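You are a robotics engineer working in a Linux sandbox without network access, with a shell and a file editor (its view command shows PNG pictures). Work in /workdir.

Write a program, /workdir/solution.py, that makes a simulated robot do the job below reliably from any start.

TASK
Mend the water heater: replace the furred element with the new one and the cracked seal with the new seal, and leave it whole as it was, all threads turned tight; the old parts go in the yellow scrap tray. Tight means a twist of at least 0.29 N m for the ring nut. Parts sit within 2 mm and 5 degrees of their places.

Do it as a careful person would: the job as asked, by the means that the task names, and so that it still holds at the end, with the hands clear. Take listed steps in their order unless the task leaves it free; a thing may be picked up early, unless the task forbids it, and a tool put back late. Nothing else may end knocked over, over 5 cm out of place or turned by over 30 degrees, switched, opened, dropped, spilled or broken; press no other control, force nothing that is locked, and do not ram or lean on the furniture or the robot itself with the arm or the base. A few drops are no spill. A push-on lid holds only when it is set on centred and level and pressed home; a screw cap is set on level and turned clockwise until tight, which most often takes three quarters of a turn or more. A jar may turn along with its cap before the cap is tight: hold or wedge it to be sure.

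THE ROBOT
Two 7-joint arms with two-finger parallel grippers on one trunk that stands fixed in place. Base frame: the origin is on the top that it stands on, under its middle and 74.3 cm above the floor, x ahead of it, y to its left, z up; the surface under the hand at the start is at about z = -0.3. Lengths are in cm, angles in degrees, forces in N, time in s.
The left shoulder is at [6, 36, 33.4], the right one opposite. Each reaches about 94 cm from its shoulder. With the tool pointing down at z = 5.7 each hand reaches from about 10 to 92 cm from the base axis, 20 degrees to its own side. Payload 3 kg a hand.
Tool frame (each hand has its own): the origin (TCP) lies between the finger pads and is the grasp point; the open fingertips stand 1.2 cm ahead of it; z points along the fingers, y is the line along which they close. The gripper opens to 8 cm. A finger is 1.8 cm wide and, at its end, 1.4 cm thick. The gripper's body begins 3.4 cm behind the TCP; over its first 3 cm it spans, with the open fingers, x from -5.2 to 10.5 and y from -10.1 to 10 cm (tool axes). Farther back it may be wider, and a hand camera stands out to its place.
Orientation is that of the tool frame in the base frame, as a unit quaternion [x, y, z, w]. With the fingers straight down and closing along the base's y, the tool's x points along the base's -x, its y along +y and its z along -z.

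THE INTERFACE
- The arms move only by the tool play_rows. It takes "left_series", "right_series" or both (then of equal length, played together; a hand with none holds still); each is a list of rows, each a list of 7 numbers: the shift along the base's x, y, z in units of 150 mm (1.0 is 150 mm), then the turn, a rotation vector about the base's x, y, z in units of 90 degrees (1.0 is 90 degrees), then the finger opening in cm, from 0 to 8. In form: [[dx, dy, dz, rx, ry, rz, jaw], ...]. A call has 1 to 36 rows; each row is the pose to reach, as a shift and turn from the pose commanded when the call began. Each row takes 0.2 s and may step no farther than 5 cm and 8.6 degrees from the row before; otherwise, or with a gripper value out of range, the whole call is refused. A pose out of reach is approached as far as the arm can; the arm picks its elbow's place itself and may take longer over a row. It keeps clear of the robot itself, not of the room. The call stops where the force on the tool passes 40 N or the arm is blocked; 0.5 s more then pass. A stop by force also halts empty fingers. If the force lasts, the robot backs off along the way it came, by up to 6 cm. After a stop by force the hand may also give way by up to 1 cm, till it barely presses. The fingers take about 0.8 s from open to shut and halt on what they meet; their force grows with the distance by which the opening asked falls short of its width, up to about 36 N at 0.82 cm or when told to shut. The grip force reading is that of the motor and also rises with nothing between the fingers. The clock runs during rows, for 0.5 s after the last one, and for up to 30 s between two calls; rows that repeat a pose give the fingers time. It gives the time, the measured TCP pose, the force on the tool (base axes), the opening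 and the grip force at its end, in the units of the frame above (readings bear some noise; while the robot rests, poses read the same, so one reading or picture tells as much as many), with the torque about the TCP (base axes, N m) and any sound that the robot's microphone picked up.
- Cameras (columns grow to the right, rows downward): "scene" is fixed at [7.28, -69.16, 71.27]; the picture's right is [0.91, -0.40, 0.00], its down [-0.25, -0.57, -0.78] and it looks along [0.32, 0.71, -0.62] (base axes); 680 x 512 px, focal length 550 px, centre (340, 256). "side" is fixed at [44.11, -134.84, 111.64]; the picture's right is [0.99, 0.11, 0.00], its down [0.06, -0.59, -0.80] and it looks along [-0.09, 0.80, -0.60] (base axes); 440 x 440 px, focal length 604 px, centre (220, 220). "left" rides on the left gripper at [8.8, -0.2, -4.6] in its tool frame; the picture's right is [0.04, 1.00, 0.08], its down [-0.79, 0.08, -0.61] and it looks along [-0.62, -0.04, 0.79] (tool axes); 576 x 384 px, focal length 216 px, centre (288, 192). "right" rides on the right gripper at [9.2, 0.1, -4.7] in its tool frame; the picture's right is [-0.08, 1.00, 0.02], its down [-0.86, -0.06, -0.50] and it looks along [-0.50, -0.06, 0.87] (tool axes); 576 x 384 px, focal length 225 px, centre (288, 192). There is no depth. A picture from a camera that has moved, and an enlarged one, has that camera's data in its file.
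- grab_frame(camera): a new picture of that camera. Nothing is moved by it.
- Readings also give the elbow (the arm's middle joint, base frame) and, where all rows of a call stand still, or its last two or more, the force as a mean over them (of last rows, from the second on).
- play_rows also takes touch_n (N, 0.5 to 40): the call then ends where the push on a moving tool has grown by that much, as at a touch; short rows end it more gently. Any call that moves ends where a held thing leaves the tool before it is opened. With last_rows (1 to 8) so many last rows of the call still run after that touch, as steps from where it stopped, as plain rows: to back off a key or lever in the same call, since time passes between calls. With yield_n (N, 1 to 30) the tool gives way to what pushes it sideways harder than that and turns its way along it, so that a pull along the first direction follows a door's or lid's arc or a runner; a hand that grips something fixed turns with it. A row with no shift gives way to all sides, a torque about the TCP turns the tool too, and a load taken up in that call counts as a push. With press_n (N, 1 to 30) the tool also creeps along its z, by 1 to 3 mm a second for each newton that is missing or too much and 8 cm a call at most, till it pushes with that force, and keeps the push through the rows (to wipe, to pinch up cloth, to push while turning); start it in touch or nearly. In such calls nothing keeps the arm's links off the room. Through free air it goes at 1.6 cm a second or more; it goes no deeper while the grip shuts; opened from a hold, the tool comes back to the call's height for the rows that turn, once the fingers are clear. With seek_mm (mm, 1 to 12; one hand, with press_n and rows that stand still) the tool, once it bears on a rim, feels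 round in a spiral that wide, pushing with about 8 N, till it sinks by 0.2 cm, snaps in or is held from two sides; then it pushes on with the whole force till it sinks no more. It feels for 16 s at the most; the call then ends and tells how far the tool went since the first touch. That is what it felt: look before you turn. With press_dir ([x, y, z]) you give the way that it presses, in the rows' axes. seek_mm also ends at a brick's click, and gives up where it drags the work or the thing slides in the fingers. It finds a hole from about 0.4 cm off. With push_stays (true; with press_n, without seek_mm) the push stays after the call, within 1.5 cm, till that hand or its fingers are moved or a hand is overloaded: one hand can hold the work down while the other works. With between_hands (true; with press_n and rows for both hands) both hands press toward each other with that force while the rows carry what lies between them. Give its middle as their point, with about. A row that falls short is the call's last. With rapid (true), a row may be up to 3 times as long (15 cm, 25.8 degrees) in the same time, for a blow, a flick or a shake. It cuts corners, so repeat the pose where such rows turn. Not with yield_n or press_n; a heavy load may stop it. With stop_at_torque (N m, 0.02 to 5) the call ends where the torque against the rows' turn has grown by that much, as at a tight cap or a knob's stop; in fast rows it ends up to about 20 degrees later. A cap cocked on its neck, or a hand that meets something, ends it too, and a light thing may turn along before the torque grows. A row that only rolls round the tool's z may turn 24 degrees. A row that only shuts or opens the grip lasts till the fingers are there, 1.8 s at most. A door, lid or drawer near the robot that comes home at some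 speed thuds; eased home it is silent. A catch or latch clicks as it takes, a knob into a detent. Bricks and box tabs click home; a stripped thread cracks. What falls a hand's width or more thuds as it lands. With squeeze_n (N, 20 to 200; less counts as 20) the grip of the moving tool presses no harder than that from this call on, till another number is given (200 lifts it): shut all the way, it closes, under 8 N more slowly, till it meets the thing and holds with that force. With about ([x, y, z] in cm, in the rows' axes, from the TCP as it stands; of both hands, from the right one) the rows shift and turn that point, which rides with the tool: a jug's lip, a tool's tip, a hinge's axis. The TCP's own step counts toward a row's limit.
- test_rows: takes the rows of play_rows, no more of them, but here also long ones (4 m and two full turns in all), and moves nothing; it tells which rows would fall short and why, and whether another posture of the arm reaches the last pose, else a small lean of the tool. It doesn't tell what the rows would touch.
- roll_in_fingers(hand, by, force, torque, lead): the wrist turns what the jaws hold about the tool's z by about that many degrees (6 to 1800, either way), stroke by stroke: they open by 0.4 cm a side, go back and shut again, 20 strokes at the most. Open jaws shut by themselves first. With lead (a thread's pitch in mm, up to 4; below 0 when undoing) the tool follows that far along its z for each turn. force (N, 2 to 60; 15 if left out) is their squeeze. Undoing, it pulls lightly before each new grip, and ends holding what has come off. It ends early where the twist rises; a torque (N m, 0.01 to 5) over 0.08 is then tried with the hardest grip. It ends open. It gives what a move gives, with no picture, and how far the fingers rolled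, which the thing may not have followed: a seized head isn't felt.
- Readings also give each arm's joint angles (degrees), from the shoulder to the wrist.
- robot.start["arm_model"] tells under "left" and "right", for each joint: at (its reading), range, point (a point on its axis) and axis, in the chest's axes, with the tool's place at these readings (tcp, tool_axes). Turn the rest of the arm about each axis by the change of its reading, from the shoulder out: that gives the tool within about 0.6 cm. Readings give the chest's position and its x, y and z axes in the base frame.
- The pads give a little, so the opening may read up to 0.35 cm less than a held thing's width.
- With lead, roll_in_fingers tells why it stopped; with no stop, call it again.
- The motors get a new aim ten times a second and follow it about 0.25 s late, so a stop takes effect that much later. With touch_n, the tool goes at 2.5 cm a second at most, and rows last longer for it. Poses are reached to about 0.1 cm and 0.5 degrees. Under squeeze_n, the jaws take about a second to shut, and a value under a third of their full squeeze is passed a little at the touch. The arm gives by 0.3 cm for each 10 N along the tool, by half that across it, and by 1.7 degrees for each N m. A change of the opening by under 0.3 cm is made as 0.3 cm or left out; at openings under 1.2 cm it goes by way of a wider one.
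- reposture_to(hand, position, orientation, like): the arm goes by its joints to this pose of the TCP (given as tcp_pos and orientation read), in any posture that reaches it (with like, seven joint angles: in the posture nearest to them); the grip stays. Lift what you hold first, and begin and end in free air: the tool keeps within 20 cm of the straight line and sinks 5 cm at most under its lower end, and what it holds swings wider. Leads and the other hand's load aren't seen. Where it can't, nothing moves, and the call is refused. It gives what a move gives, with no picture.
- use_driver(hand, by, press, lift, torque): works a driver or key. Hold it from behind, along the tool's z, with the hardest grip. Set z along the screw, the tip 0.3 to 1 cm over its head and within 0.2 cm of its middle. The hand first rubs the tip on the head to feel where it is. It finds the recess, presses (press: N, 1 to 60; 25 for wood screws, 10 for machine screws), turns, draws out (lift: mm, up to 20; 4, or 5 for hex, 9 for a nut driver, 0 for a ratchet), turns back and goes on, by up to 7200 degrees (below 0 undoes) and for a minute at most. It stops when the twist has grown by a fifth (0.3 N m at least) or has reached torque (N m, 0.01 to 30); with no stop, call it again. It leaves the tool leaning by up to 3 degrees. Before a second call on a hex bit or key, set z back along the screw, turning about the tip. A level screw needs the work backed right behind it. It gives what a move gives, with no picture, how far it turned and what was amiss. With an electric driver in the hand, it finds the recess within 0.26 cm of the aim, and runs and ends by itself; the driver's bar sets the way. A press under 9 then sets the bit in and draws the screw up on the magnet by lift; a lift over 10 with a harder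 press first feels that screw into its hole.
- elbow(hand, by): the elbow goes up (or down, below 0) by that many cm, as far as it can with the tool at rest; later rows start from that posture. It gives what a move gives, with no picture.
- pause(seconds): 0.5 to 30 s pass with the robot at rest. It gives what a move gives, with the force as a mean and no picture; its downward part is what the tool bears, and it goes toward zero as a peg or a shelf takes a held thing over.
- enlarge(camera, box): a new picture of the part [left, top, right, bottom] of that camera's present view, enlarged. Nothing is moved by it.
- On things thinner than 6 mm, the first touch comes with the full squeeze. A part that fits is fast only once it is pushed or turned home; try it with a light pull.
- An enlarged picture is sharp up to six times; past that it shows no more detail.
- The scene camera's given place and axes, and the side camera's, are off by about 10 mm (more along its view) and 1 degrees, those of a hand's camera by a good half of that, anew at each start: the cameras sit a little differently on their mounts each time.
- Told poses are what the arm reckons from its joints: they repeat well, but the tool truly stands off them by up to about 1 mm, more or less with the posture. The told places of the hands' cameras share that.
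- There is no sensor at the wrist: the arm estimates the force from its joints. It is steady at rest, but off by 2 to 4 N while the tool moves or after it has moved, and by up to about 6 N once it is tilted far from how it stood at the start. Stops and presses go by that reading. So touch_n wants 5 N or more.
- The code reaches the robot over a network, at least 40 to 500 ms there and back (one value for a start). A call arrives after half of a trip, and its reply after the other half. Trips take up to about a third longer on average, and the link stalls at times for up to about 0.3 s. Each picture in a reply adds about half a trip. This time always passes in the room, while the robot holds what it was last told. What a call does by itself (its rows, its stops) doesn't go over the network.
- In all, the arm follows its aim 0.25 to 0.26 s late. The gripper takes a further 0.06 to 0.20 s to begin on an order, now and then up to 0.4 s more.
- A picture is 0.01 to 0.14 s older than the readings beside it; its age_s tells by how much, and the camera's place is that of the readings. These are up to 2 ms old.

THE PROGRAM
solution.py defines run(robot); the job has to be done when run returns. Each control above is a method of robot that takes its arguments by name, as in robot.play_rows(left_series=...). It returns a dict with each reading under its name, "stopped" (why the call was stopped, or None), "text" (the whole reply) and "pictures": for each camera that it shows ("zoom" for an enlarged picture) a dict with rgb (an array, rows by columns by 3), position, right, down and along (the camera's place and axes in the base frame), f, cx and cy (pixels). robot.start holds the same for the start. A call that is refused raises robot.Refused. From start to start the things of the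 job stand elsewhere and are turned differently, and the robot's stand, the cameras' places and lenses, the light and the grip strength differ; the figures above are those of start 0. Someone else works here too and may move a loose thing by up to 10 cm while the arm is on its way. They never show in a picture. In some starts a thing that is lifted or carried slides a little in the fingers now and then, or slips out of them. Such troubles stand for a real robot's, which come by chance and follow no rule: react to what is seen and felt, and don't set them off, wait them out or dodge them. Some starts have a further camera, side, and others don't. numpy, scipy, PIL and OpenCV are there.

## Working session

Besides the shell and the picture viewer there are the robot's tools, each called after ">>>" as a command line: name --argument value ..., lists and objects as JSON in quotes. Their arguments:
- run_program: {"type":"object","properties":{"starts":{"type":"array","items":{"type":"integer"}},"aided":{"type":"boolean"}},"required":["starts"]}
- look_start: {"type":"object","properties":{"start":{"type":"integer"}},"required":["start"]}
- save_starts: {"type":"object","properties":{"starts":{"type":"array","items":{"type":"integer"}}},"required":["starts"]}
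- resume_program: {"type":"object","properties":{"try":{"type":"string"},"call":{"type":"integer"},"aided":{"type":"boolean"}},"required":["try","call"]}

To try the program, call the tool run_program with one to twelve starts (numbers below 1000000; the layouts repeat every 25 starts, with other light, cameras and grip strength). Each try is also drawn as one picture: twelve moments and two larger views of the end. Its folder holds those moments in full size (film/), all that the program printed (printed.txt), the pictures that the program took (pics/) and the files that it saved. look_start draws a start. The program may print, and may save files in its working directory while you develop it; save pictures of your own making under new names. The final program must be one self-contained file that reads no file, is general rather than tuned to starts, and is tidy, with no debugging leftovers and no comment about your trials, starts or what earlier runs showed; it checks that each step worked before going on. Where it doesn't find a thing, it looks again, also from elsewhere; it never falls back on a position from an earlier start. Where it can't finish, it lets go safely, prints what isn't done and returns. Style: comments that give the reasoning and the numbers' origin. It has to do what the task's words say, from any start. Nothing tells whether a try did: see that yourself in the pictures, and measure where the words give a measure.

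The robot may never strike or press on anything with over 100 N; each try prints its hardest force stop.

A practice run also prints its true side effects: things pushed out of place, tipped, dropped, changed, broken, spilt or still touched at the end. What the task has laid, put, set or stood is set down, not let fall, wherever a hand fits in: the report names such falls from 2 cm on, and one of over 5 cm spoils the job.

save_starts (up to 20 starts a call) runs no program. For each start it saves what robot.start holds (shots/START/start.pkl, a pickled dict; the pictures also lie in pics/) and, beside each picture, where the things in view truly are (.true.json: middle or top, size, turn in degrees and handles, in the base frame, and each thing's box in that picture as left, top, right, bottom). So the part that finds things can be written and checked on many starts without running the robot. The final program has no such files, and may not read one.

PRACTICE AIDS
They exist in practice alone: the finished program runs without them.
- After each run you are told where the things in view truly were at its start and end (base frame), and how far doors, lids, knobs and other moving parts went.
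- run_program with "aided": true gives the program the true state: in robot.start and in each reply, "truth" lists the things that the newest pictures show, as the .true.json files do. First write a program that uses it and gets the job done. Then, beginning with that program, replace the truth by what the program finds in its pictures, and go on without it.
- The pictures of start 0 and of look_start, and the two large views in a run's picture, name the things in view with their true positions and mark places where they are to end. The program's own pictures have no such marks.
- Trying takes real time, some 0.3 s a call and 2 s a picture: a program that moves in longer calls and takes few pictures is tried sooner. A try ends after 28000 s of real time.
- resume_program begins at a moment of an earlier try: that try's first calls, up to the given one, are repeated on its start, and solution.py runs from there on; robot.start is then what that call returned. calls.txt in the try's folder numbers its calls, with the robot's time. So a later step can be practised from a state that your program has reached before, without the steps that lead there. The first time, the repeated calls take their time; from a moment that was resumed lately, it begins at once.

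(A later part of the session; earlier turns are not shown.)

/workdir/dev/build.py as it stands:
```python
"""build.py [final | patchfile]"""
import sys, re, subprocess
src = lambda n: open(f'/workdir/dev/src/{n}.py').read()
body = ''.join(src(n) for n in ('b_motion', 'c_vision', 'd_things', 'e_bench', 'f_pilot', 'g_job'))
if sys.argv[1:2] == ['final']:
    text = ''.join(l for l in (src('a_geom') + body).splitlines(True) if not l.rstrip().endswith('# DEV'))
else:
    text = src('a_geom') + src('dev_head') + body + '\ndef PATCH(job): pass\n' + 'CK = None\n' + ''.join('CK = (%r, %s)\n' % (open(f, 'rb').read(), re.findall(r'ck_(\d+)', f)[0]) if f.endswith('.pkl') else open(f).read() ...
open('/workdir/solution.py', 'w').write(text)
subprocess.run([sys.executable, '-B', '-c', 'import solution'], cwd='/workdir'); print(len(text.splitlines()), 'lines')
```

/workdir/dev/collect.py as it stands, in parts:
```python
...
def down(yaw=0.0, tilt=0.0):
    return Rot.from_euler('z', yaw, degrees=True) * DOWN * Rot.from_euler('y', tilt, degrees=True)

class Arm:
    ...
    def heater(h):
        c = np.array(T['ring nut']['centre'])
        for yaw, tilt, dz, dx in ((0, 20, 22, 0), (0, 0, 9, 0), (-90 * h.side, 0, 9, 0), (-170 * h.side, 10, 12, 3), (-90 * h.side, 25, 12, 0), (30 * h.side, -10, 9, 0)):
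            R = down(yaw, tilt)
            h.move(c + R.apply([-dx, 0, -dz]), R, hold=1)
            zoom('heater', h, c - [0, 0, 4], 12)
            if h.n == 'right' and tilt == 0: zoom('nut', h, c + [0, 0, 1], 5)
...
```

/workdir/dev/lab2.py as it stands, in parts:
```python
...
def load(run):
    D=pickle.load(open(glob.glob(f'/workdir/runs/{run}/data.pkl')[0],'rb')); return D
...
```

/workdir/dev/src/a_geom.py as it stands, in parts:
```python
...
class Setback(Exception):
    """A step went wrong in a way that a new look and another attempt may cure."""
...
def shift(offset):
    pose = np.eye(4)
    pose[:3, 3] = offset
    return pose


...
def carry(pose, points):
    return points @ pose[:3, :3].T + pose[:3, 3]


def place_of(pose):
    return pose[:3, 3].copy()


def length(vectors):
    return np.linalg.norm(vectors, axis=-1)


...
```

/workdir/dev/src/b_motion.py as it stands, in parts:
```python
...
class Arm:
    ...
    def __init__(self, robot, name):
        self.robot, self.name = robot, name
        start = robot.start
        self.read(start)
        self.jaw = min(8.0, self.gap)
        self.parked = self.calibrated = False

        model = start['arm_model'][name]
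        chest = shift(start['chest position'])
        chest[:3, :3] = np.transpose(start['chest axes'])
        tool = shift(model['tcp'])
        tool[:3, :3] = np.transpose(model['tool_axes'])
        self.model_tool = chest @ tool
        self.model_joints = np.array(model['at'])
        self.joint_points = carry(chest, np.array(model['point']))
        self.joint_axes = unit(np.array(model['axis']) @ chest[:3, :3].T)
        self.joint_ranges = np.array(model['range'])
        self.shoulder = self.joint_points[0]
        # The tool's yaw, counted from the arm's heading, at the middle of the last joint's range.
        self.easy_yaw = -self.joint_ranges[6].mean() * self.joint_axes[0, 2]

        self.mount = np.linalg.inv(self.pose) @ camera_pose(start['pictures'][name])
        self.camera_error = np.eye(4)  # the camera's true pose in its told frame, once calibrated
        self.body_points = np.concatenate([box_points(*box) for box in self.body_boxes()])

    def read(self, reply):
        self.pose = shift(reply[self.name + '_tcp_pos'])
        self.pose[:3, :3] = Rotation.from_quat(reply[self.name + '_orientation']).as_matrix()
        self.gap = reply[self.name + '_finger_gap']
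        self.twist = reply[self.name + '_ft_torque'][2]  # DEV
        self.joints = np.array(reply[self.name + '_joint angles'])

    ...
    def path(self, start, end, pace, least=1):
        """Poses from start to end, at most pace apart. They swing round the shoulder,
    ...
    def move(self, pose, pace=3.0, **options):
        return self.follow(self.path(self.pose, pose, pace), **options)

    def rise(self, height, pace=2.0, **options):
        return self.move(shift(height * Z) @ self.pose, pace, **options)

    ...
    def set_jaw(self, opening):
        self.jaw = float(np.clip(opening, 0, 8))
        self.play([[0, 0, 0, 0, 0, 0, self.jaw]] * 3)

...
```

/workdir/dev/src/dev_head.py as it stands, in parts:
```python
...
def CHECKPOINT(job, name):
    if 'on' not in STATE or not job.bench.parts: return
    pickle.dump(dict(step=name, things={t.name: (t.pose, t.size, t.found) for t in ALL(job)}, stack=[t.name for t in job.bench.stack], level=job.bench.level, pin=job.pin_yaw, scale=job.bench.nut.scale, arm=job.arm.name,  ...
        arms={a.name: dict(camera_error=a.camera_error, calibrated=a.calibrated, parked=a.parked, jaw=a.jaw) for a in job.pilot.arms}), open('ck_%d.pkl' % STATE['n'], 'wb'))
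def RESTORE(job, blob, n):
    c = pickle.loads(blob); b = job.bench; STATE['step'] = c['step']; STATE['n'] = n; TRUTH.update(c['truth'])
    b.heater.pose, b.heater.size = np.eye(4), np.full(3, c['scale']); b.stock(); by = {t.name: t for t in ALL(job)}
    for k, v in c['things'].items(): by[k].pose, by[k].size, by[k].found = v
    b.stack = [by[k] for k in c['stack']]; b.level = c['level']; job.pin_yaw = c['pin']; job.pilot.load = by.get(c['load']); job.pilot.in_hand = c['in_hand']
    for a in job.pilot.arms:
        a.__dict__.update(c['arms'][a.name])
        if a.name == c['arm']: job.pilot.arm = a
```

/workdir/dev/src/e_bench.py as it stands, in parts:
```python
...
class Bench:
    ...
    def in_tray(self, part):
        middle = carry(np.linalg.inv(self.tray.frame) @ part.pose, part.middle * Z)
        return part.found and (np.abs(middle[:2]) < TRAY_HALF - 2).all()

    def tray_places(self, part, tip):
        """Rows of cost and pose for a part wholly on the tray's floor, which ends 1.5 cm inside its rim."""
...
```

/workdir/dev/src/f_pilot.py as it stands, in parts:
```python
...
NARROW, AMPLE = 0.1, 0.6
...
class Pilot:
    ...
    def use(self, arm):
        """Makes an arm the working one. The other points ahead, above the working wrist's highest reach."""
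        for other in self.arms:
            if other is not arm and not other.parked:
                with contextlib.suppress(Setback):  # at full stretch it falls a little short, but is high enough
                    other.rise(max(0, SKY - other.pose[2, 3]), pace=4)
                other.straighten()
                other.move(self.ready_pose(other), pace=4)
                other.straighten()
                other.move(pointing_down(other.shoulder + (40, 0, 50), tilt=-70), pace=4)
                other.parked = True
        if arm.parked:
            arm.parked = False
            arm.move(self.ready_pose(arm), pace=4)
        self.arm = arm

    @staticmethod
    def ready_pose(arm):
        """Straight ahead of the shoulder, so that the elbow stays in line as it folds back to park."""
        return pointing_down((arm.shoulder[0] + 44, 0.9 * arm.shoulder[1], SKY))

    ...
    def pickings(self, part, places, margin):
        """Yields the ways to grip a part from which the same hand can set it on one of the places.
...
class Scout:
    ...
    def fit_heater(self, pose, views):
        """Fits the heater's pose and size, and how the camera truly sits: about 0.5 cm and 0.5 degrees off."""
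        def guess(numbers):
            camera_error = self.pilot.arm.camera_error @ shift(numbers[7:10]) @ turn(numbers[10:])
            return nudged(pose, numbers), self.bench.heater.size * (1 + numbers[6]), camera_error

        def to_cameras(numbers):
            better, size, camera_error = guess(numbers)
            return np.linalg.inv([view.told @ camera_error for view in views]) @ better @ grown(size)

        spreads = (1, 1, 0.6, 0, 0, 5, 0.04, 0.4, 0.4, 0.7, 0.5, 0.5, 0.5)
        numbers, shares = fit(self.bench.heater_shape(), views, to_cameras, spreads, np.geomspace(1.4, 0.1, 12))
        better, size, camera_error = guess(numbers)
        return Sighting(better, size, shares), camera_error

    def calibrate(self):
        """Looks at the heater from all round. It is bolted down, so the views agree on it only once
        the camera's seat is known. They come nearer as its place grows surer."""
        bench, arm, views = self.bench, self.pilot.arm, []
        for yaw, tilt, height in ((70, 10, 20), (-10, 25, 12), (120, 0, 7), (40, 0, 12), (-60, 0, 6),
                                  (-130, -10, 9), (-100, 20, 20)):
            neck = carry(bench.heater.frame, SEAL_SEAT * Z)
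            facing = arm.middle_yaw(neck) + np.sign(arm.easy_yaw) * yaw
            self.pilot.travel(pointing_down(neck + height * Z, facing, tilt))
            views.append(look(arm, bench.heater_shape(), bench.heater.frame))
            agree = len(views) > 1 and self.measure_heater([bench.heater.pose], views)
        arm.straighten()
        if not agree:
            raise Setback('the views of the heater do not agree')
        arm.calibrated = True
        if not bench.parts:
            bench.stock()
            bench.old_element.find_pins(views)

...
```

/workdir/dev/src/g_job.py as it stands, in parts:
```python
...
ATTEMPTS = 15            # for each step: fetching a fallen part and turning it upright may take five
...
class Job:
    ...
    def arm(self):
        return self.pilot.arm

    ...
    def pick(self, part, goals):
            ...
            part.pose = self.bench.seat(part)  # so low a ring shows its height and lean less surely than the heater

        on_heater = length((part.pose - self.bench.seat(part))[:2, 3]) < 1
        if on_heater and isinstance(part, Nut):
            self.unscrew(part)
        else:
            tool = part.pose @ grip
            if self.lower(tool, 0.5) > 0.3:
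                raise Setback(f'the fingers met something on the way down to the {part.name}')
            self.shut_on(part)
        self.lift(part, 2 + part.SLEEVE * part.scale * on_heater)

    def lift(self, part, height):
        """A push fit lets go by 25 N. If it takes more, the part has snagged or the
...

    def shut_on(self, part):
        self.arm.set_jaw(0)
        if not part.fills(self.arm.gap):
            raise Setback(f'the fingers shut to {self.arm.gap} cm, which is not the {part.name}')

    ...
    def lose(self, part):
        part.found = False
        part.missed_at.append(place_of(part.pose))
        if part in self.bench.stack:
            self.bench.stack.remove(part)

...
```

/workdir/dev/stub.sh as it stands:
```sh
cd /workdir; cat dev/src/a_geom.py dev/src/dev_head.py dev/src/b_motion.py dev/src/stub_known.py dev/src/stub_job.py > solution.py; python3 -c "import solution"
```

```bash
cd /workdir && python3 - <<'E'
import sys; sys.path.insert(0,'dev'); from ed import sub
sub('b_motion', """        self.parked = self.calibrated = False
""", """        self.parked = self.calibrated = False
        self.heater_pose = None  # as this arm finds it in calibrating: the two arms differ by up to 0.2 cm
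""")
sub('f_pilot', """            arm.move(self.ready_pose(arm), pace=4)
        self.arm = arm
""", """            arm.move(self.ready_pose(arm), pace=4)
        if arm.calibrated:
            self.bench.heater.pose = arm.heater_pose
        self.arm = arm
""")
sub('f_pilot', """        arm.calibrated = True
""", """        arm.calibrated, arm.heater_pose = True, bench.heater.pose
""")
sub('f_pilot', """        spreads = (1, 1, 0.6, 0, 0, 5, 0.04, 0.4, 0.4, 0.7, 0.5, 0.5, 0.5)
""", """        growth = 0 if self.bench.parts else 0.04  # once the parts have been given its size, that stands
        spreads = (1, 1, 0.6, 0, 0, 5, growth, 0.4, 0.4, 0.7, 0.5, 0.5, 0.5)
""")
sub('g_job', """                raise Setback(f'the fingers met something on the way down to the {part.name}')
""", """                raise Setback(f'the fingers met something on the way down to the {part.name}')
            if on_heater and isinstance(part, Seal):
                self.clear_spigot(part)
""")
sub('g_job', """    def shut_on(self, part):
""", """    def clear_spigot(self, seal):
        \"\"\"Fingers that stop 0.1 cm short of the seal's width hold the spigot too, so they try a little higher.\"\"\"
        for _ in range(2):
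            self.arm.set_jaw(0)
            if self.arm.gap < seal.WIDTH * seal.scale + 0.1:
                return
            self.arm.set_jaw(seal.opening)
            self.arm.rise(0.15)

    def shut_on(self, part):
""")
import re
p='dev/src/dev_head.py'; t=open(p).read()
t=t.replace("parked=a.parked, jaw=a.jaw)","parked=a.parked, jaw=a.jaw, heater_pose=a.heater_pose)").replace("        a.__dict__.update(c['arms'][a.name])\n","        a.heater_pose = b.heater.pose; a.__dict__.update(c['arms'][a.name])\n")
open(p,'w').write(t)
E
python3 dev/build.py runs/102_start519/ck_206.pkl
```

```text
1884 lines
```

>>> resume_program --try "102_start519" --call 206

```text
start 519: the program ran to its end; ended at 894 s after 218 calls; force stops 0; side effects: none; picture: runs/104_start519/film.png
truly, at the start (base frame, cm): new seal middle [16.0, -20.5, -0.1], turned 161.0 degrees; new element middle [43.6, -19.6, 1.7], turned -142.0 degrees; ring nut middle [26.8, -9.5, 11.9], turned -95.0 degrees; furred element middle [26.8, -9.5, 10.4], turned -95.0 degrees; yellow scrap tray top [24.6, 19.4, -0.2], turned -111.0 degrees; leaflet middle [50.9, 24.4, 12.9], turned -94.0 degrees; element stand middle [27.1, -30.6, 4.2], turned -18.0 degrees; yellow scrap tray middle [24.6, 19.4, 0.9], turned -111.0 degrees
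truly, at the end (base frame, cm): new element middle [26.8, -9.6, 10.4], turned -95.0 degrees; ring nut middle [26.8, -9.5, 11.9], turned 154.0 degrees; furred element middle [30.5, 19.4, 6.1], turned -11.0 degrees; cracked seal middle [18.3, 17.0, 0.3], turned -79.0 degrees; yellow scrap tray top [24.6, 19.4, -0.2], turned -111.0 degrees
The heater is mended, and the old parts are in the tray.
[894 29] end elbow (36.29, 885.8) press None
```

```bash
cd /workdir && head -14 runs/104_start519/log.txt | cut -c1-170
```

```text
[428 0] == put the cracked seal in the tray call 206
[436 1]   survey 1 []
[450 7]   go right [28.1 -7.8 13.2] [146.0, array([-0., -0., -0.])] cost 5.4 [ 1.7 -2.1  0. ]
[453 8]   saw#1 cracked seal  [26.92 -9.5  11.59] lean 1.1 yaw -4.5 s 1.063 [0.85] 
[455 8]   saw#2 cracked seal  [26.91 -9.49 11.57] lean 0.7 yaw -4.5 s 1.063 [0.82 0.87] 
[458 8]       r [28.14, -7.77, 13.01] F [1.7, -0.9, 0.7] T -0.12 gap 1.73 0.2 [ 46  -7   7 164   2  23 -95] [6.0]   
[458 8]    lower False -0.01
[480 8]       r [28.14, -7.77, 15.62] F [0.3, -2.8, -1.7] T -0.2 gap 0.46 29.5 [ 46 -12   7 164   2  29 -95] [32]   
[480 9]   saw#3 cracked seal  [26.88 -9.63 13.8 ] lean 1.1 yaw -4.5 s 1.063 [0.89] 
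[480 9]    in hand [ 0.03  0.11 -0.19] [0.6 1.  0. ]
[480 10]    route 0 29 [[28, -8, 18], [24, -3, 16], [21, 1, 12], [21, 7, 12], [21, 13, 11], [20, 18, 8]]
[490 10]   go right [19.4 19.   1.7] [149.0, array([-1., -1., -0.])] cost 2.4 None
[492 11]   saw#5 cracked seal  [18.28 17.06  8.96] lean 0.4 yaw -0.2 s 1.063 [0.92] 
[492 11]    in hand [ 0.   -0.04 -0.09] [ 0.  -0.2 -0. ]
```

```bash
cd /workdir && python3 dev/build.py final && cp solution.py dev/final_v3.py && grep -nE "DBG|DEV|CHECK|STATE|LOG\(|SNAP|open\(|pickle" solution.py; awk 'length>120' solution.py | wc -l; python3 -m pyflakes solution.py 2>&1 | head
```

```text
1801 lines
0
python3.13: No module named pyflakes
```

>>> run_program --starts '[525,526,527,528,529,530,531,532,533,534,535,544]'

```text
start 525: the program ran to its end; ended at 769 s after 379 calls; force stops 0; side effects: none; picture: runs/105_start525/film.png
truly, at the start (base frame, cm): new seal middle [21.3, -27.7, 0.1], turned -154.0 degrees; new element middle [24.3, -16.7, 5.7], turned 133.0 degrees; ring nut middle [34.1, 2.6, 11.6], turned -91.0 degrees; furred element middle [34.1, 2.6, 10.1], turned -91.0 degrees; yellow scrap tray top [28.9, 22.1, 0.1], turned -80.0 degrees; leaflet middle [57.1, 29.3, 13.2], turned -84.0 degrees; element stand middle [44.1, -21.8, 4.2], turned -4.0 degrees
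truly, at the end (base frame, cm): new seal middle [34.1, 2.5, 11.6], turned -35.0 degrees; new element middle [34.2, 2.6, 10.1], turned -92.0 degrees; ring nut middle [34.1, 2.6, 11.5], turned -165.0 degrees; furred element middle [24.1, 21.1, 6.0], turned -60.0 degrees; cracked seal middle [33.7, 25.1, 0.5], turned 0.0 degrees; yellow scrap tray top [28.9, 22.1, 0.1], turned -80.0 degrees
Trying again to fit the new seal: the new seal is not where it was.
The heater is mended, and the old parts are in the tray.

start 526: the program ran to its end; ended at 728 s after 380 calls; force stops 0; side effects: none; picture: runs/105_start526/film.png
truly, at the start (base frame, cm): new seal middle [13.5, -6.8, 0.4], turned 48.0 degrees; new element middle [20.0, -21.5, 6.2], turned 8.0 degrees; ring nut middle [36.1, 6.6, 12.5], turned -93.0 degrees; furred element middle [36.1, 6.6, 10.9], turned -93.0 degrees; yellow scrap tray top [27.0, 28.3, 0.3], turned -78.0 degrees; leaflet middle [57.2, 28.9, 13.2], turned -96.0 degrees; element stand middle [39.5, -20.6, 4.7], turned -76.0 degrees
truly, at the end (base frame, cm): new seal middle [36.1, 6.6, 12.5], turned 169.0 degrees; new element middle [36.2, 6.6, 10.9], turned -92.0 degrees; ring nut middle [36.1, 6.6, 12.4], turned -105.0 degrees; furred element middle [22.4, 25.0, 6.7], turned -58.0 degrees; cracked seal middle [31.9, 29.3, 0.8], turned 1.0 degrees; yellow scrap tray top [27.0, 28.3, 0.3], turned -78.0 degrees
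The heater is mended, and the old parts are in the tray.

start 527: the program ran to its end; ended at 573 s after 311 calls; force stops 0; side effects: none; picture: runs/105_start527/film.png
truly, at the start (base frame, cm): new seal middle [26.9, -3.0, -0.1], turned -38.0 degrees; new element middle [17.7, 1.5, 5.5], turned -35.0 degrees; ring nut middle [33.7, 8.7, 11.5], turned -89.0 degrees; furred element middle [33.7, 8.7, 10.0], turned -89.0 degrees; yellow scrap tray top [25.8, 29.3, -0.2], turned -85.0 degrees; leaflet middle [55.5, 34.5, 12.3], turned -89.0 degrees; yellow scrap tray middle [25.8, 29.3, 1.0], turned -85.0 degrees
truly, at the end (base frame, cm): new seal middle [33.8, 8.7, 11.5], turned -96.0 degrees; new element middle [33.7, 8.7, 9.9], turned -87.0 degrees; ring nut middle [33.7, 8.7, 11.4], turned 124.0 degrees; furred element middle [26.5, 24.2, 5.9], turned -64.0 degrees; cracked seal middle [25.5, 34.2, 0.3], turned 53.0 degrees; yellow scrap tray top [25.8, 29.3, -0.2], turned -85.0 degrees
The heater is mended, and the old parts are in the tray.

start 528: the program ran to its end; ended at 685 s after 341 calls; force stops 0; side effects: none; picture: runs/105_start528/film.png
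truly, at the start (base frame, cm): new seal middle [21.0, -6.0, -0.3], turned 63.0 degrees; new element middle [24.8, -36.5, 5.0], turned -159.0 degrees; ring nut middle [32.3, -11.0, 10.6], turned -94.0 degrees; furred element middle [32.3, -11.0, 9.2], turned -94.0 degrees; yellow scrap tray top [22.6, 15.8, -0.4], turned -69.0 degrees; leaflet middle [59.4, 20.7, 12.6], turned -91.0 degrees; element stand middle [35.0, -27.1, 3.5], turned -41.0 degrees
truly, at the end (base frame, cm): new seal middle [32.4, -10.9, 10.6], turned -139.0 degrees; new element middle [32.3, -10.9, 9.2], turned -95.0 degrees; ring nut middle [32.3, -11.0, 10.5], turned 106.0 degrees; furred element middle [27.3, 19.7, 5.4], turned 11.0 degrees; cracked seal middle [18.5, 12.2, 0.1], turned -69.0 degrees; yellow scrap tray top [22.7, 15.8, -0.4], turned -69.0 degrees
The heater is mended, and the old parts are in the tray.

start 529: the program ran to its end; ended at 574 s after 299 calls; force stops 0; side effects: none; picture: runs/105_start529/film.png
truly, at the start (base frame, cm): new seal middle [20.8, 4.9, 0.2], turned -166.0 degrees; new element middle [32.0, -28.8, 6.0], turned -151.0 degrees; ring nut middle [33.2, 2.8, 12.2], turned -95.0 degrees; furred element middle [33.2, 2.8, 10.6], turned -95.0 degrees; yellow scrap tray top [35.7, 22.7, 0.1], turned -96.0 degrees; leaflet middle [63.7, 34.0, 14.1], turned -95.0 degrees
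truly, at the end (base frame, cm): new seal middle [33.2, 2.9, 12.3], turned 170.0 degrees; new element middle [33.2, 2.8, 10.6], turned -95.0 degrees; ring nut middle [33.2, 2.8, 12.2], turned -94.0 degrees; furred element middle [31.5, 23.1, 6.4], turned -56.0 degrees; cracked seal middle [41.1, 26.4, 0.6], turned -17.0 degrees; yellow scrap tray top [35.8, 22.7, 0.1], turned -96.0 degrees
The heater is mended, and the old parts are in the tray.

start 530: the program ran to its end; ended at 710 s after 366 calls; force stops 0; side effects: wj ht old seal was dropped, not set down; picture: runs/105_start530/film.png
truly, at the start (base frame, cm): new seal middle [28.6, -18.9, 0.1], turned 101.0 degrees; new element middle [25.9, -32.5, 5.9], turned 44.0 degrees; ring nut middle [36.1, -3.3, 12.1], turned -96.0 degrees; furred element middle [36.1, -3.3, 10.6], turned -96.0 degrees; yellow scrap tray top [42.2, 15.4, 0.0], turned -98.0 degrees; leaflet middle [65.4, 22.4, 13.7], turned -100.0 degrees; yellow scrap tray middle [42.2, 15.4, 1.1], turned -98.0 degrees; element stand middle [49.3, -23.0, 4.4], turned -99.0 degrees
truly, at the end (base frame, cm): new seal middle [36.2, -3.3, 12.2], turned 172.0 degrees; new element middle [36.0, -3.3, 10.5], turned -97.0 degrees; ring nut middle [36.1, -3.3, 12.1], turned -89.0 degrees; furred element middle [37.7, 18.0, 6.3], turned -58.0 degrees; cracked seal middle [44.8, 9.3, 1.7], turned 112.0 degrees; yellow scrap tray top [42.2, 15.4, 0.0], turned -98.0 degrees
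Trying again to put the cracked seal in the tray: stopped in row 6 (right hand): the held thing left the tool.
Trying again to fit the new element: the new element has left the fingers.
The heater is mended, and the old parts are in the tray.

start 531: the program ran to its end; ended at 588 s after 309 calls; force stops 0; side effects: none; picture: runs/105_start531/film.png
truly, at the start (base frame, cm): new seal middle [21.3, -8.4, -0.2], turned 33.0 degrees; new element middle [19.6, -19.2, 5.3], turned -44.0 degrees; ring nut middle [35.1, -3.1, 11.0], turned -84.0 degrees; furred element middle [35.1, -3.1, 9.6], turned -84.0 degrees; yellow scrap tray top [17.5, 16.4, -0.2], turned -75.0 degrees; leaflet middle [56.7, 19.1, 12.6], turned -91.0 degrees; element stand middle [49.2, -13.2, 3.8], turned -128.0 degrees
truly, at the end (base frame, cm): new seal middle [35.1, -3.1, 11.1], turned 79.0 degrees; new element middle [35.1, -3.1, 9.6], turned 95.0 degrees; ring nut middle [35.1, -3.1, 11.0], turned -114.0 degrees; furred element middle [13.3, 13.1, 5.7], turned -35.0 degrees; cracked seal middle [21.5, 19.4, 0.3], turned 24.0 degrees; yellow scrap tray top [17.6, 16.4, -0.2], turned -75.0 degrees
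The heater is mended, and the old parts are in the tray.

start 532: the program ran to its end; ended at 583 s after 291 calls; force stops 0; side effects: none; picture: runs/105_start532/film.png
truly, at the start (base frame, cm): new seal middle [24.4, -16.9, -0.3], turned -119.0 degrees; new element middle [44.0, -16.5, 5.4], turned 46.0 degrees; ring nut middle [29.3, -3.9, 11.5], turned -95.0 degrees; furred element middle [29.3, -3.9, 9.9], turned -95.0 degrees; yellow scrap tray top [29.2, 22.1, -0.4], turned -94.0 degrees; leaflet middle [51.7, 21.5, 11.5], turned -90.0 degrees; element stand middle [37.1, -27.1, 3.8], turned -45.0 degrees
truly, at the end (base frame, cm): new seal middle [29.3, -3.8, 11.5], turned -43.0 degrees; new element middle [29.3, -3.8, 9.9], turned 84.0 degrees; ring nut middle [29.3, -3.9, 11.4], turned 139.0 degrees; furred element middle [24.4, 22.6, 5.8], turned -53.0 degrees; cracked seal middle [31.9, 22.2, 0.1], turned -94.0 degrees; yellow scrap tray top [29.2, 22.1, -0.4], turned -94.0 degrees
The heater is mended, and the old parts are in the tray.

start 533: the program ran to its end; ended at 656 s after 298 calls; force stops 0; side effects: none; picture: runs/105_start533/film.png
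truly, at the start (base frame, cm): new seal middle [29.1, -18.0, 0.5], turned 108.0 degrees; new element middle [18.9, -4.5, 5.9], turned 65.0 degrees; ring nut middle [32.2, 0.2, 11.8], turned -83.0 degrees; furred element middle [32.2, 0.2, 10.3], turned -83.0 degrees; yellow scrap tray top [24.2, 17.2, 0.4], turned -77.0 degrees; leaflet middle [52.0, 35.8, 12.8], turned -91.0 degrees; element stand middle [49.4, -16.6, 4.5], turned -75.0 degrees
truly, at the end (base frame, cm): new seal middle [32.2, 0.2, 11.8], turned -147.0 degrees; new element middle [32.1, 0.2, 10.3], turned 97.0 degrees; ring nut middle [32.2, 0.2, 11.7], turned 158.0 degrees; furred element middle [19.1, 14.3, 6.4], turned -37.0 degrees; cracked seal middle [29.2, 22.3, 0.9], turned -17.0 degrees; yellow scrap tray top [24.2, 17.3, 0.4], turned -77.0 degrees
The heater is mended, and the old parts are in the tray.

start 534: the program ran to its end; ended at 711 s after 316 calls; force stops 0; side effects: none; picture: runs/105_start534/film.png
truly, at the start (base frame, cm): new seal middle [54.7, -8.6, 0.2], turned 173.0 degrees; new element middle [48.5, -21.2, 2.0], turned -121.0 degrees; ring nut middle [31.3, -7.5, 12.2], turned -84.0 degrees; furred element middle [31.3, -7.5, 10.7], turned -84.0 degrees; yellow scrap tray top [15.7, 17.4, 0.1], turned -86.0 degrees; leaflet middle [49.8, 29.8, 12.9], turned -93.0 degrees
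truly, at the end (base frame, cm): new seal middle [31.4, -7.4, 12.3], turned 59.0 degrees; new element middle [31.3, -7.4, 10.7], turned -83.0 degrees; ring nut middle [31.3, -7.5, 12.2], turned 149.0 degrees; furred element middle [20.8, 20.4, 6.4], turned -146.0 degrees; cracked seal middle [11.0, 12.7, 0.6], turned -161.0 degrees; yellow scrap tray top [15.7, 17.4, 0.1], turned -86.0 degrees
The heater is mended, and the old parts are in the tray.

start 535: the program ran to its end; ended at 658 s after 315 calls; force stops 0; side effects: none; picture: runs/105_start535/film.png
truly, at the start (base frame, cm): new seal middle [28.4, -7.9, -0.1], turned -59.0 degrees; new element middle [52.1, -12.5, 5.6], turned 171.0 degrees; ring nut middle [32.5, 6.6, 11.7], turned -87.0 degrees; furred element middle [32.5, 6.6, 10.1], turned -87.0 degrees; yellow scrap tray top [30.5, 28.7, -0.2], turned -90.0 degrees; leaflet middle [52.1, 44.6, 12.8], turned -86.0 degrees; element stand middle [39.3, -14.4, 4.1], turned -140.0 degrees; yellow scrap tray middle [30.5, 28.7, 1.0], turned -90.0 degrees
truly, at the end (base frame, cm): new element middle [32.6, 6.6, 10.1], turned -88.0 degrees; ring nut middle [32.5, 6.6, 11.6], turned 140.0 degrees; furred element middle [26.9, 31.4, 6.0], turned -60.0 degrees; cracked seal middle [36.7, 28.8, 0.3], turned -40.0 degrees; yellow scrap tray top [30.5, 28.7, -0.2], turned -90.0 degrees
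Trying again to fit the new seal: the new seal caught on something on the way down.
The heater is mended, and the old parts are in the tray.

start 544: the program ran to its end; ended at 731 s after 368 calls; force stops 0; side effects: none; picture: runs/105_start544/film.png
truly, at the start (base frame, cm): new seal middle [16.0, -20.5, -0.1], turned 161.0 degrees; new element middle [43.6, -19.6, 1.7], turned -142.0 degrees; ring nut middle [26.8, -9.5, 11.9], turned -95.0 degrees; furred element middle [26.8, -9.5, 10.4], turned -95.0 degrees; yellow scrap tray top [24.6, 19.4, -0.2], turned -111.0 degrees; leaflet middle [50.9, 24.4, 12.9], turned -94.0 degrees; element stand middle [27.1, -30.6, 4.2], turned -18.0 degrees
truly, at the end (base frame, cm): new seal middle [26.9, -9.5, 12.0], turned 78.0 degrees; new element middle [26.9, -9.6, 10.4], turned -94.0 degrees; ring nut middle [26.8, -9.5, 11.9], turned -140.0 degrees; furred element middle [30.6, 19.3, 6.1], turned -10.0 degrees; cracked seal middle [18.3, 17.0, 0.3], turned -90.0 degrees; yellow scrap tray top [24.6, 19.4, -0.2], turned -111.0 degrees
The heater is mended, and the old parts are in the tray.
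```

```bash
cd /workdir && python3 - <<'E'
import sys; sys.path.insert(0,'dev'); from ed import sub
sub('e_bench', """        self.unsure = False  # whether too little""", """        self.fallen = False  # whether it came to lie where it does by slipping out of the fingers
        self.unsure = False  # whether too little""")
sub('g_job', """            if places == self.tray_places and self.bench.in_tray(part):
                return True
""", """            if places == self.tray_places and self.bench.in_tray(part) and not self.worth_laying_anew(part):
                return True
""")
sub('g_job', """    # -- where parts go: rows""", """    def worth_laying_anew(self, part):
        \"\"\"What has fallen into the tray has not been set down. It is taken up again
        if a hand fits in, but not tried for ever, since the tray could be upset.\"\"\"
        tries = sum(length(place_of(tool) - carry(part.pose, part.middle * Z)) < 6 for tool in self.pilot.tried)
        return part.fallen and tries < 5 and any(self.pilot.pickings(part, self.tray_places(part), NARROW))

    # -- where parts go: rows""")
sub('g_job', """        pilot.load, part.pose = None, choice.place
""", """        pilot.load, part.pose, part.fallen = None, choice.place, False
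""")
sub('g_job', """            pilot.load.pose = arm.pose @ pilot.in_hand
""", """            pilot.load.pose, pilot.load.fallen = arm.pose @ pilot.in_hand, True
""")
E
python3 dev/build.py; cat dev/drop.py
```

```text
1890 lines
def PATCH(job):
    """drops each carried part once, somewhere on its way"""
    P=job.pilot; done=set(); rng=np.random.default_rng(int(abs(job.robot.start['pictures']['scene']['rgb'].astype(int).sum()))%100000+globals().get('SEED',0))
    persist=job.persist
    def p2(name,attempt): STATE['name']=name; return persist(name,attempt)
    job.persist=p2
    for arm in P.arms:
        def follow(poses,arm=arm,plain=arm.follow,**o):
            if P.load and len(poses)>12 and not o and STATE['name'] not in done and any(w in STATE['name'] for w in globals().get('WHICH',[''])):
                done.add(STATE['name']); k=int(rng.integers(3,len(poses)-2))
                if k>10: plain(poses[:k-6]); poses=poses[k-6:]; k=6
                rows=np.array(arm.rows(arm.pose,poses[:k+3])); rows[k-1:,6]=min(8,arm.gap+1.2)
                try: arm.play(rows)
                except Setback: pass
                arm.set_jaw(min(8,arm.gap+1.2)); arm.set_jaw(0); raise Setback('INJECTED drop at %s'%np.round(place_of(arm.pose)))
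            return plain(poses,**o)
        arm.follow=follow
```

>>> run_program --starts '[530]' --aided true

```text
start 530: the program ran to its end; ended at 643 s after 324 calls; force stops 0; side effects: none; picture: runs/106_start530/film.png
truly, at the start (base frame, cm): new seal middle [28.6, -18.9, 0.1], turned 101.0 degrees; new element middle [25.9, -32.5, 5.9], turned 44.0 degrees; ring nut middle [36.1, -3.3, 12.1], turned -96.0 degrees; furred element middle [36.1, -3.3, 10.6], turned -96.0 degrees; yellow scrap tray top [42.2, 15.4, 0.0], turned -98.0 degrees; leaflet middle [65.4, 22.4, 13.7], turned -100.0 degrees; yellow scrap tray middle [42.2, 15.4, 1.1], turned -98.0 degrees; element stand middle [49.3, -23.0, 4.4], turned -99.0 degrees
truly, at the end (base frame, cm): new seal middle [36.2, -3.3, 12.2], turned 174.0 degrees; new element middle [36.1, -3.3, 10.5], turned -96.0 degrees; ring nut middle [36.1, -3.3, 12.1], turned -121.0 degrees; furred element middle [37.8, 18.1, 6.3], turned -59.0 degrees; cracked seal middle [46.2, 10.6, 0.5], turned -179.0 degrees; yellow scrap tray top [42.2, 15.4, 0.0], turned -98.0 degrees
The heater is mended, and the old parts are in the tray.
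[643 61] end elbow (38.9, 643.3) press None
```

```bash
cd /workdir; grep pause runs/105_start530/calls.txt; grep "== " runs/106_start530/log.txt; cat > dev/exp_fallen.py <<'E'
def PATCH(job):
    s = job.bench.old_seal; s.pose = shift((45, 10, 9)); s.fallen = True; job.lose(s); job.arm.jaw = 2.0
E
python3 dev/build.py dev/exp_fallen.py runs/106_start530/ck_$(grep "== put the cracked" runs/106_start530/log.txt | head -1 | awk '{print $NF}').pkl
```

```text
158 311.5 s pause
245 459.3 s pause
[0 0] == find the heater and the parts call 0
[72 19] == take the ring nut off call 46
[216 21] == put the furred element in the tray call 111
[271 29] == put the cracked seal in the tray call 139
[322 42] == fit the new seal call 166
[367 51] == fit the new element call 192
[417 56] == fit the new element call 217
[468 59] == screw the ring nut on tight call 246
[638 61] == see that the old parts are still in the tray call 320
1893 lines
```

>>> resume_program --try "105_start530" --call 160

```text
start 530: the program ran to its end; ended at 794 s after 243 calls; force stops 0; side effects: none; picture: runs/107_start530/film.png
truly, at the start (base frame, cm): new seal middle [28.6, -18.9, 0.1], turned 101.0 degrees; new element middle [25.9, -32.5, 5.9], turned 44.0 degrees; ring nut middle [36.1, -3.3, 12.1], turned -96.0 degrees; furred element middle [36.1, -3.3, 10.6], turned -96.0 degrees; yellow scrap tray top [42.2, 15.4, 0.0], turned -98.0 degrees; leaflet middle [65.4, 22.4, 13.7], turned -100.0 degrees; yellow scrap tray middle [42.2, 15.4, 1.1], turned -98.0 degrees; element stand middle [49.3, -23.0, 4.4], turned -99.0 degrees
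truly, at the end (base frame, cm): new seal middle [36.1, -3.2, 12.2], turned 174.0 degrees; new element middle [36.1, -3.3, 10.5], turned -96.0 degrees; ring nut middle [36.1, -3.3, 12.1], turned -108.0 degrees; furred element middle [37.7, 18.1, 6.3], turned -58.0 degrees; cracked seal middle [45.1, 19.1, 0.5], turned 142.0 degrees; yellow scrap tray top [42.2, 15.4, 0.0], turned -98.0 degrees
The heater is mended, and the old parts are in the tray.
[794 56] end elbow (38.9, 369.2) press None
```

```bash
cd /workdir && awk '/== fit the new seal/{exit} {print}' runs/107_start530/log.txt | cut -c1-170 | head -50
```

```text
[315 1] == put the cracked seal in the tray call 139
[320 1]   survey 1 ['ring nut', 'cracked seal']
[324 1]   survey 2 ['ring nut', 'cracked seal']
[331 1]   survey 3 ['cracked seal']
[335 1]   survey 4 ['cracked seal']
[335 1]   find cracked seal 1.5 [(0.64, [36.0, -3.0, 11.0])]
[335 2]   find cracked seal 15 [(0.71, [45.0, 9.0, 0.0])]
[335 4]   find cracked seal 15 [(0.86, [45.0, 9.0, 1.0]), (0.79, [45.0, 9.0, 1.0]), (0.75, [45.0, 9.0, 1.0])]
[335 4]   saw#4 cracked seal  [44.82  9.28  1.25] lean 31.3 yaw 84.0 s 1.062 [0.86 0.74 0.67 0.92 0.9 ] ERR [  8.76  12.82 -10.54] tilt 0 dyaw -90.0
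[364 23]    straighten right [-21. -22.  23. 133.   9.  68.  -3.] [  2. -20.   2. 133.   1.  67.   4.]
[384 24]   heater [0.98]
[384 24]   saw#6 heater  [36.06 -3.36 -0.54] lean 0.0 yaw -6.2 s 1.062 [0.97 0.99] ERR [-0.04 -0.06 -0.1 ] tilt 0 dyaw -0.2
[391 24]   heater [0.97]
[391 24]   saw#7 heater  [36.15 -3.38 -0.12] lean 0.0 yaw -6.2 s 1.062 [0.96 0.99 0.97] ERR [ 0.05 -0.08  0.32] tilt 0 dyaw -0.2
[395 24]   heater [0.96]
[395 24]   saw#8 heater  [36.13 -3.34 -0.29] lean 0.0 yaw -6.1 s 1.062 [0.94 0.99 0.96 0.94] ERR [ 0.03 -0.04  0.15] tilt 0 dyaw -0.1
[400 25]   heater [0.96]
[400 25]   saw#9 heater  [36.12 -3.32 -0.36] lean 0.0 yaw -5.9 s 1.062 [0.95 0.98 0.96 0.94 0.98] ERR [ 0.02 -0.02  0.07] tilt 0 dyaw 0.1
[405 26]   heater [0.96]
[405 26]   saw#10 heater  [36.12 -3.32 -0.37] lean 0.0 yaw -5.9 s 1.062 [0.93 0.98 0.96 0.94 0.98 0.96] ERR [ 0.02 -0.02  0.07] tilt 0 dyaw 0.1
[409 26]   heater [0.96]
[409 26]   saw#11 heater  [36.12 -3.32 -0.36] lean 0.0 yaw -6.0 s 1.062 [0.94 0.98 0.95 0.95 0.97 0.96 0.98] ERR [ 0.02 -0.02  0.08] tilt 0 dyaw -0.0
[409 26]    straighten left [ 36.  -1.  11. 120.  16.  74.  43.] [ 21.  -1.  26. 120.  16.  75.  43.]
[416 26]   go left [42.9 10.   3. ] [-85.0, array([  8., -10.,  -0.])] cost 33.3 [ 1.7 -2.1 20. ]
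[419 26]   saw#12 cracked seal  [44.72  9.08  1.34] lean 31.2 yaw 84.0 s 1.062 [0.91] ERR [  8.65  12.62 -10.45] tilt 0 dyaw -90.0
[420 27]   saw#13 cracked seal  [44.74  9.09  1.35] lean 30.2 yaw 84.0 s 1.062 [0.85 0.9 ] ERR [  8.68  12.63 -10.44] tilt 0 dyaw -90.0
[423 27]       l [42.76, 9.73, 3.07] F [1.4, -0.5, -2.0] T -0.03 gap 1.74 0.0 [ 29  23   7 143  33  16 -81] [6.0]   
[423 27]    lower False -0.02
[427 27]       l [42.73, 9.69, 5.09] F [0.9, 1.1, -1.9] T -0.1 gap 0.44 28.4 [ 30  19   6 144  31  19 -79] [32]   
[427 28]   saw#14 cracked seal  [44.8   9.31  3.27] lean 30.0 yaw 84.1 s 1.062 [0.85] ERR [ 8.72 12.85 -8.52] tilt 0 dyaw -89.9
[427 28]    in hand [0.26 0.13 0.02] [-1.7 -0.2 -0.6]
[427 30]    route 0 15 [[43, 10, 7], [43, 11, 12], [44, 13, 11], [45, 15, 12], [43, 18, 15]]
[434 30]   go left [43.4 17.7  1.8] [-55.0, array([ 1., 20., -0.])] cost 28.1 None
[435 31]   saw#16 cracked seal  [45.2  19.14  9.05] lean 0.4 yaw 111.7 s 1.062 [0.85] ERR [ 9.1  22.45 -2.68] tilt 0 dyaw -62.3
[435 31]    in hand [-0.04 -0.02  0.08] [ 0.5 -0.2  0.2]
[439 31]       l [43.47, 17.65, 2.49] F [0.9, -1.0, -0.6] T -0.03 gap 0.44 27.5 [ 40  24 -10 138  -7  37 -20] [6.0]   
[439 31]    lower False 0.02
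[442 31]       l [43.45, 17.7, 1.75] F [2.6, -1.2, 0.7] T -0.05 gap 0.42 28.1 [ 39  26 -10 138  -7  36 -19] [6.0] the force on the tool   
[442 31]    lower True -0.12
[445 31]   saw#17 cracked seal  [45.12 19.16  0.06] lean 0.5 yaw 111.8 s 1.062 [0.89] ERR [  9.03  22.45 -11.66] tilt 0 dyaw -62.2
```

```bash
cd /workdir && python3 - <<'E'
import sys; sys.path.insert(0,'dev'); from ed import sub
sub('g_job', """        \"\"\"What has fallen into the tray has not been set down. It is taken up again
        if a hand fits in, but not tried for ever, since the tray could be upset.\"\"\"
        tries = sum(length(place_of(tool) - carry(part.pose, part.middle * Z)) < 6 for tool in self.pilot.tried)
        return part.fallen and tries < 5 and any(self.pilot.pickings(part, self.tray_places(part), NARROW))
""", """        \"\"\"What has fallen into the tray has not been set down. It is taken
        up again if a hand fits in and some attempts are left to lay it back.\"\"\"
        return part.fallen and self.attempts_left > 3 and any(self.pilot.pickings(part, self.tray_places(part), NARROW))
""")
sub('g_job', """        self.pin_yaw = 0.0  # how the old element's pins stood in the heater
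""", """        self.pin_yaw = 0.0      # how the old element's pins stood in the heater
        self.attempts_left = 0  # at the present step
""")
sub('g_job', """        for _ in range(ATTEMPTS):
""", """        for made in range(ATTEMPTS):
            self.attempts_left = ATTEMPTS - made
""")
E
cat > dev/drop_tray.py <<'E'
def PATCH(job):
    """drops each old part once over the tray, and stops after they are in"""
    P=job.pilot; done=set(); rng=np.random.default_rng(int(job.robot.start['pictures']['scene']['rgb'].astype(int).sum())%100000)
    land, persist = job.land, job.persist
    def p2(name, attempt):
        if 'new' not in name and 'screw' not in name: persist(name, attempt)
    job.persist = p2
    def l2(tool, height):
        arm = job.arm
        if P.load in (job.bench.old_seal, job.bench.old_element) and P.load not in done:
            done.add(P.load); arm.move(shift((*rng.uniform(-2, 2, 2), 0)) @ arm.pose)
            arm.set_jaw(min(8, arm.gap + 2.2)); arm.set_jaw(0); raise Setback('INJECTED drop')
        return land(tool, height)
    job.land = l2
E
python3 dev/build.py dev/drop_tray.py
```

```text
1905 lines
```

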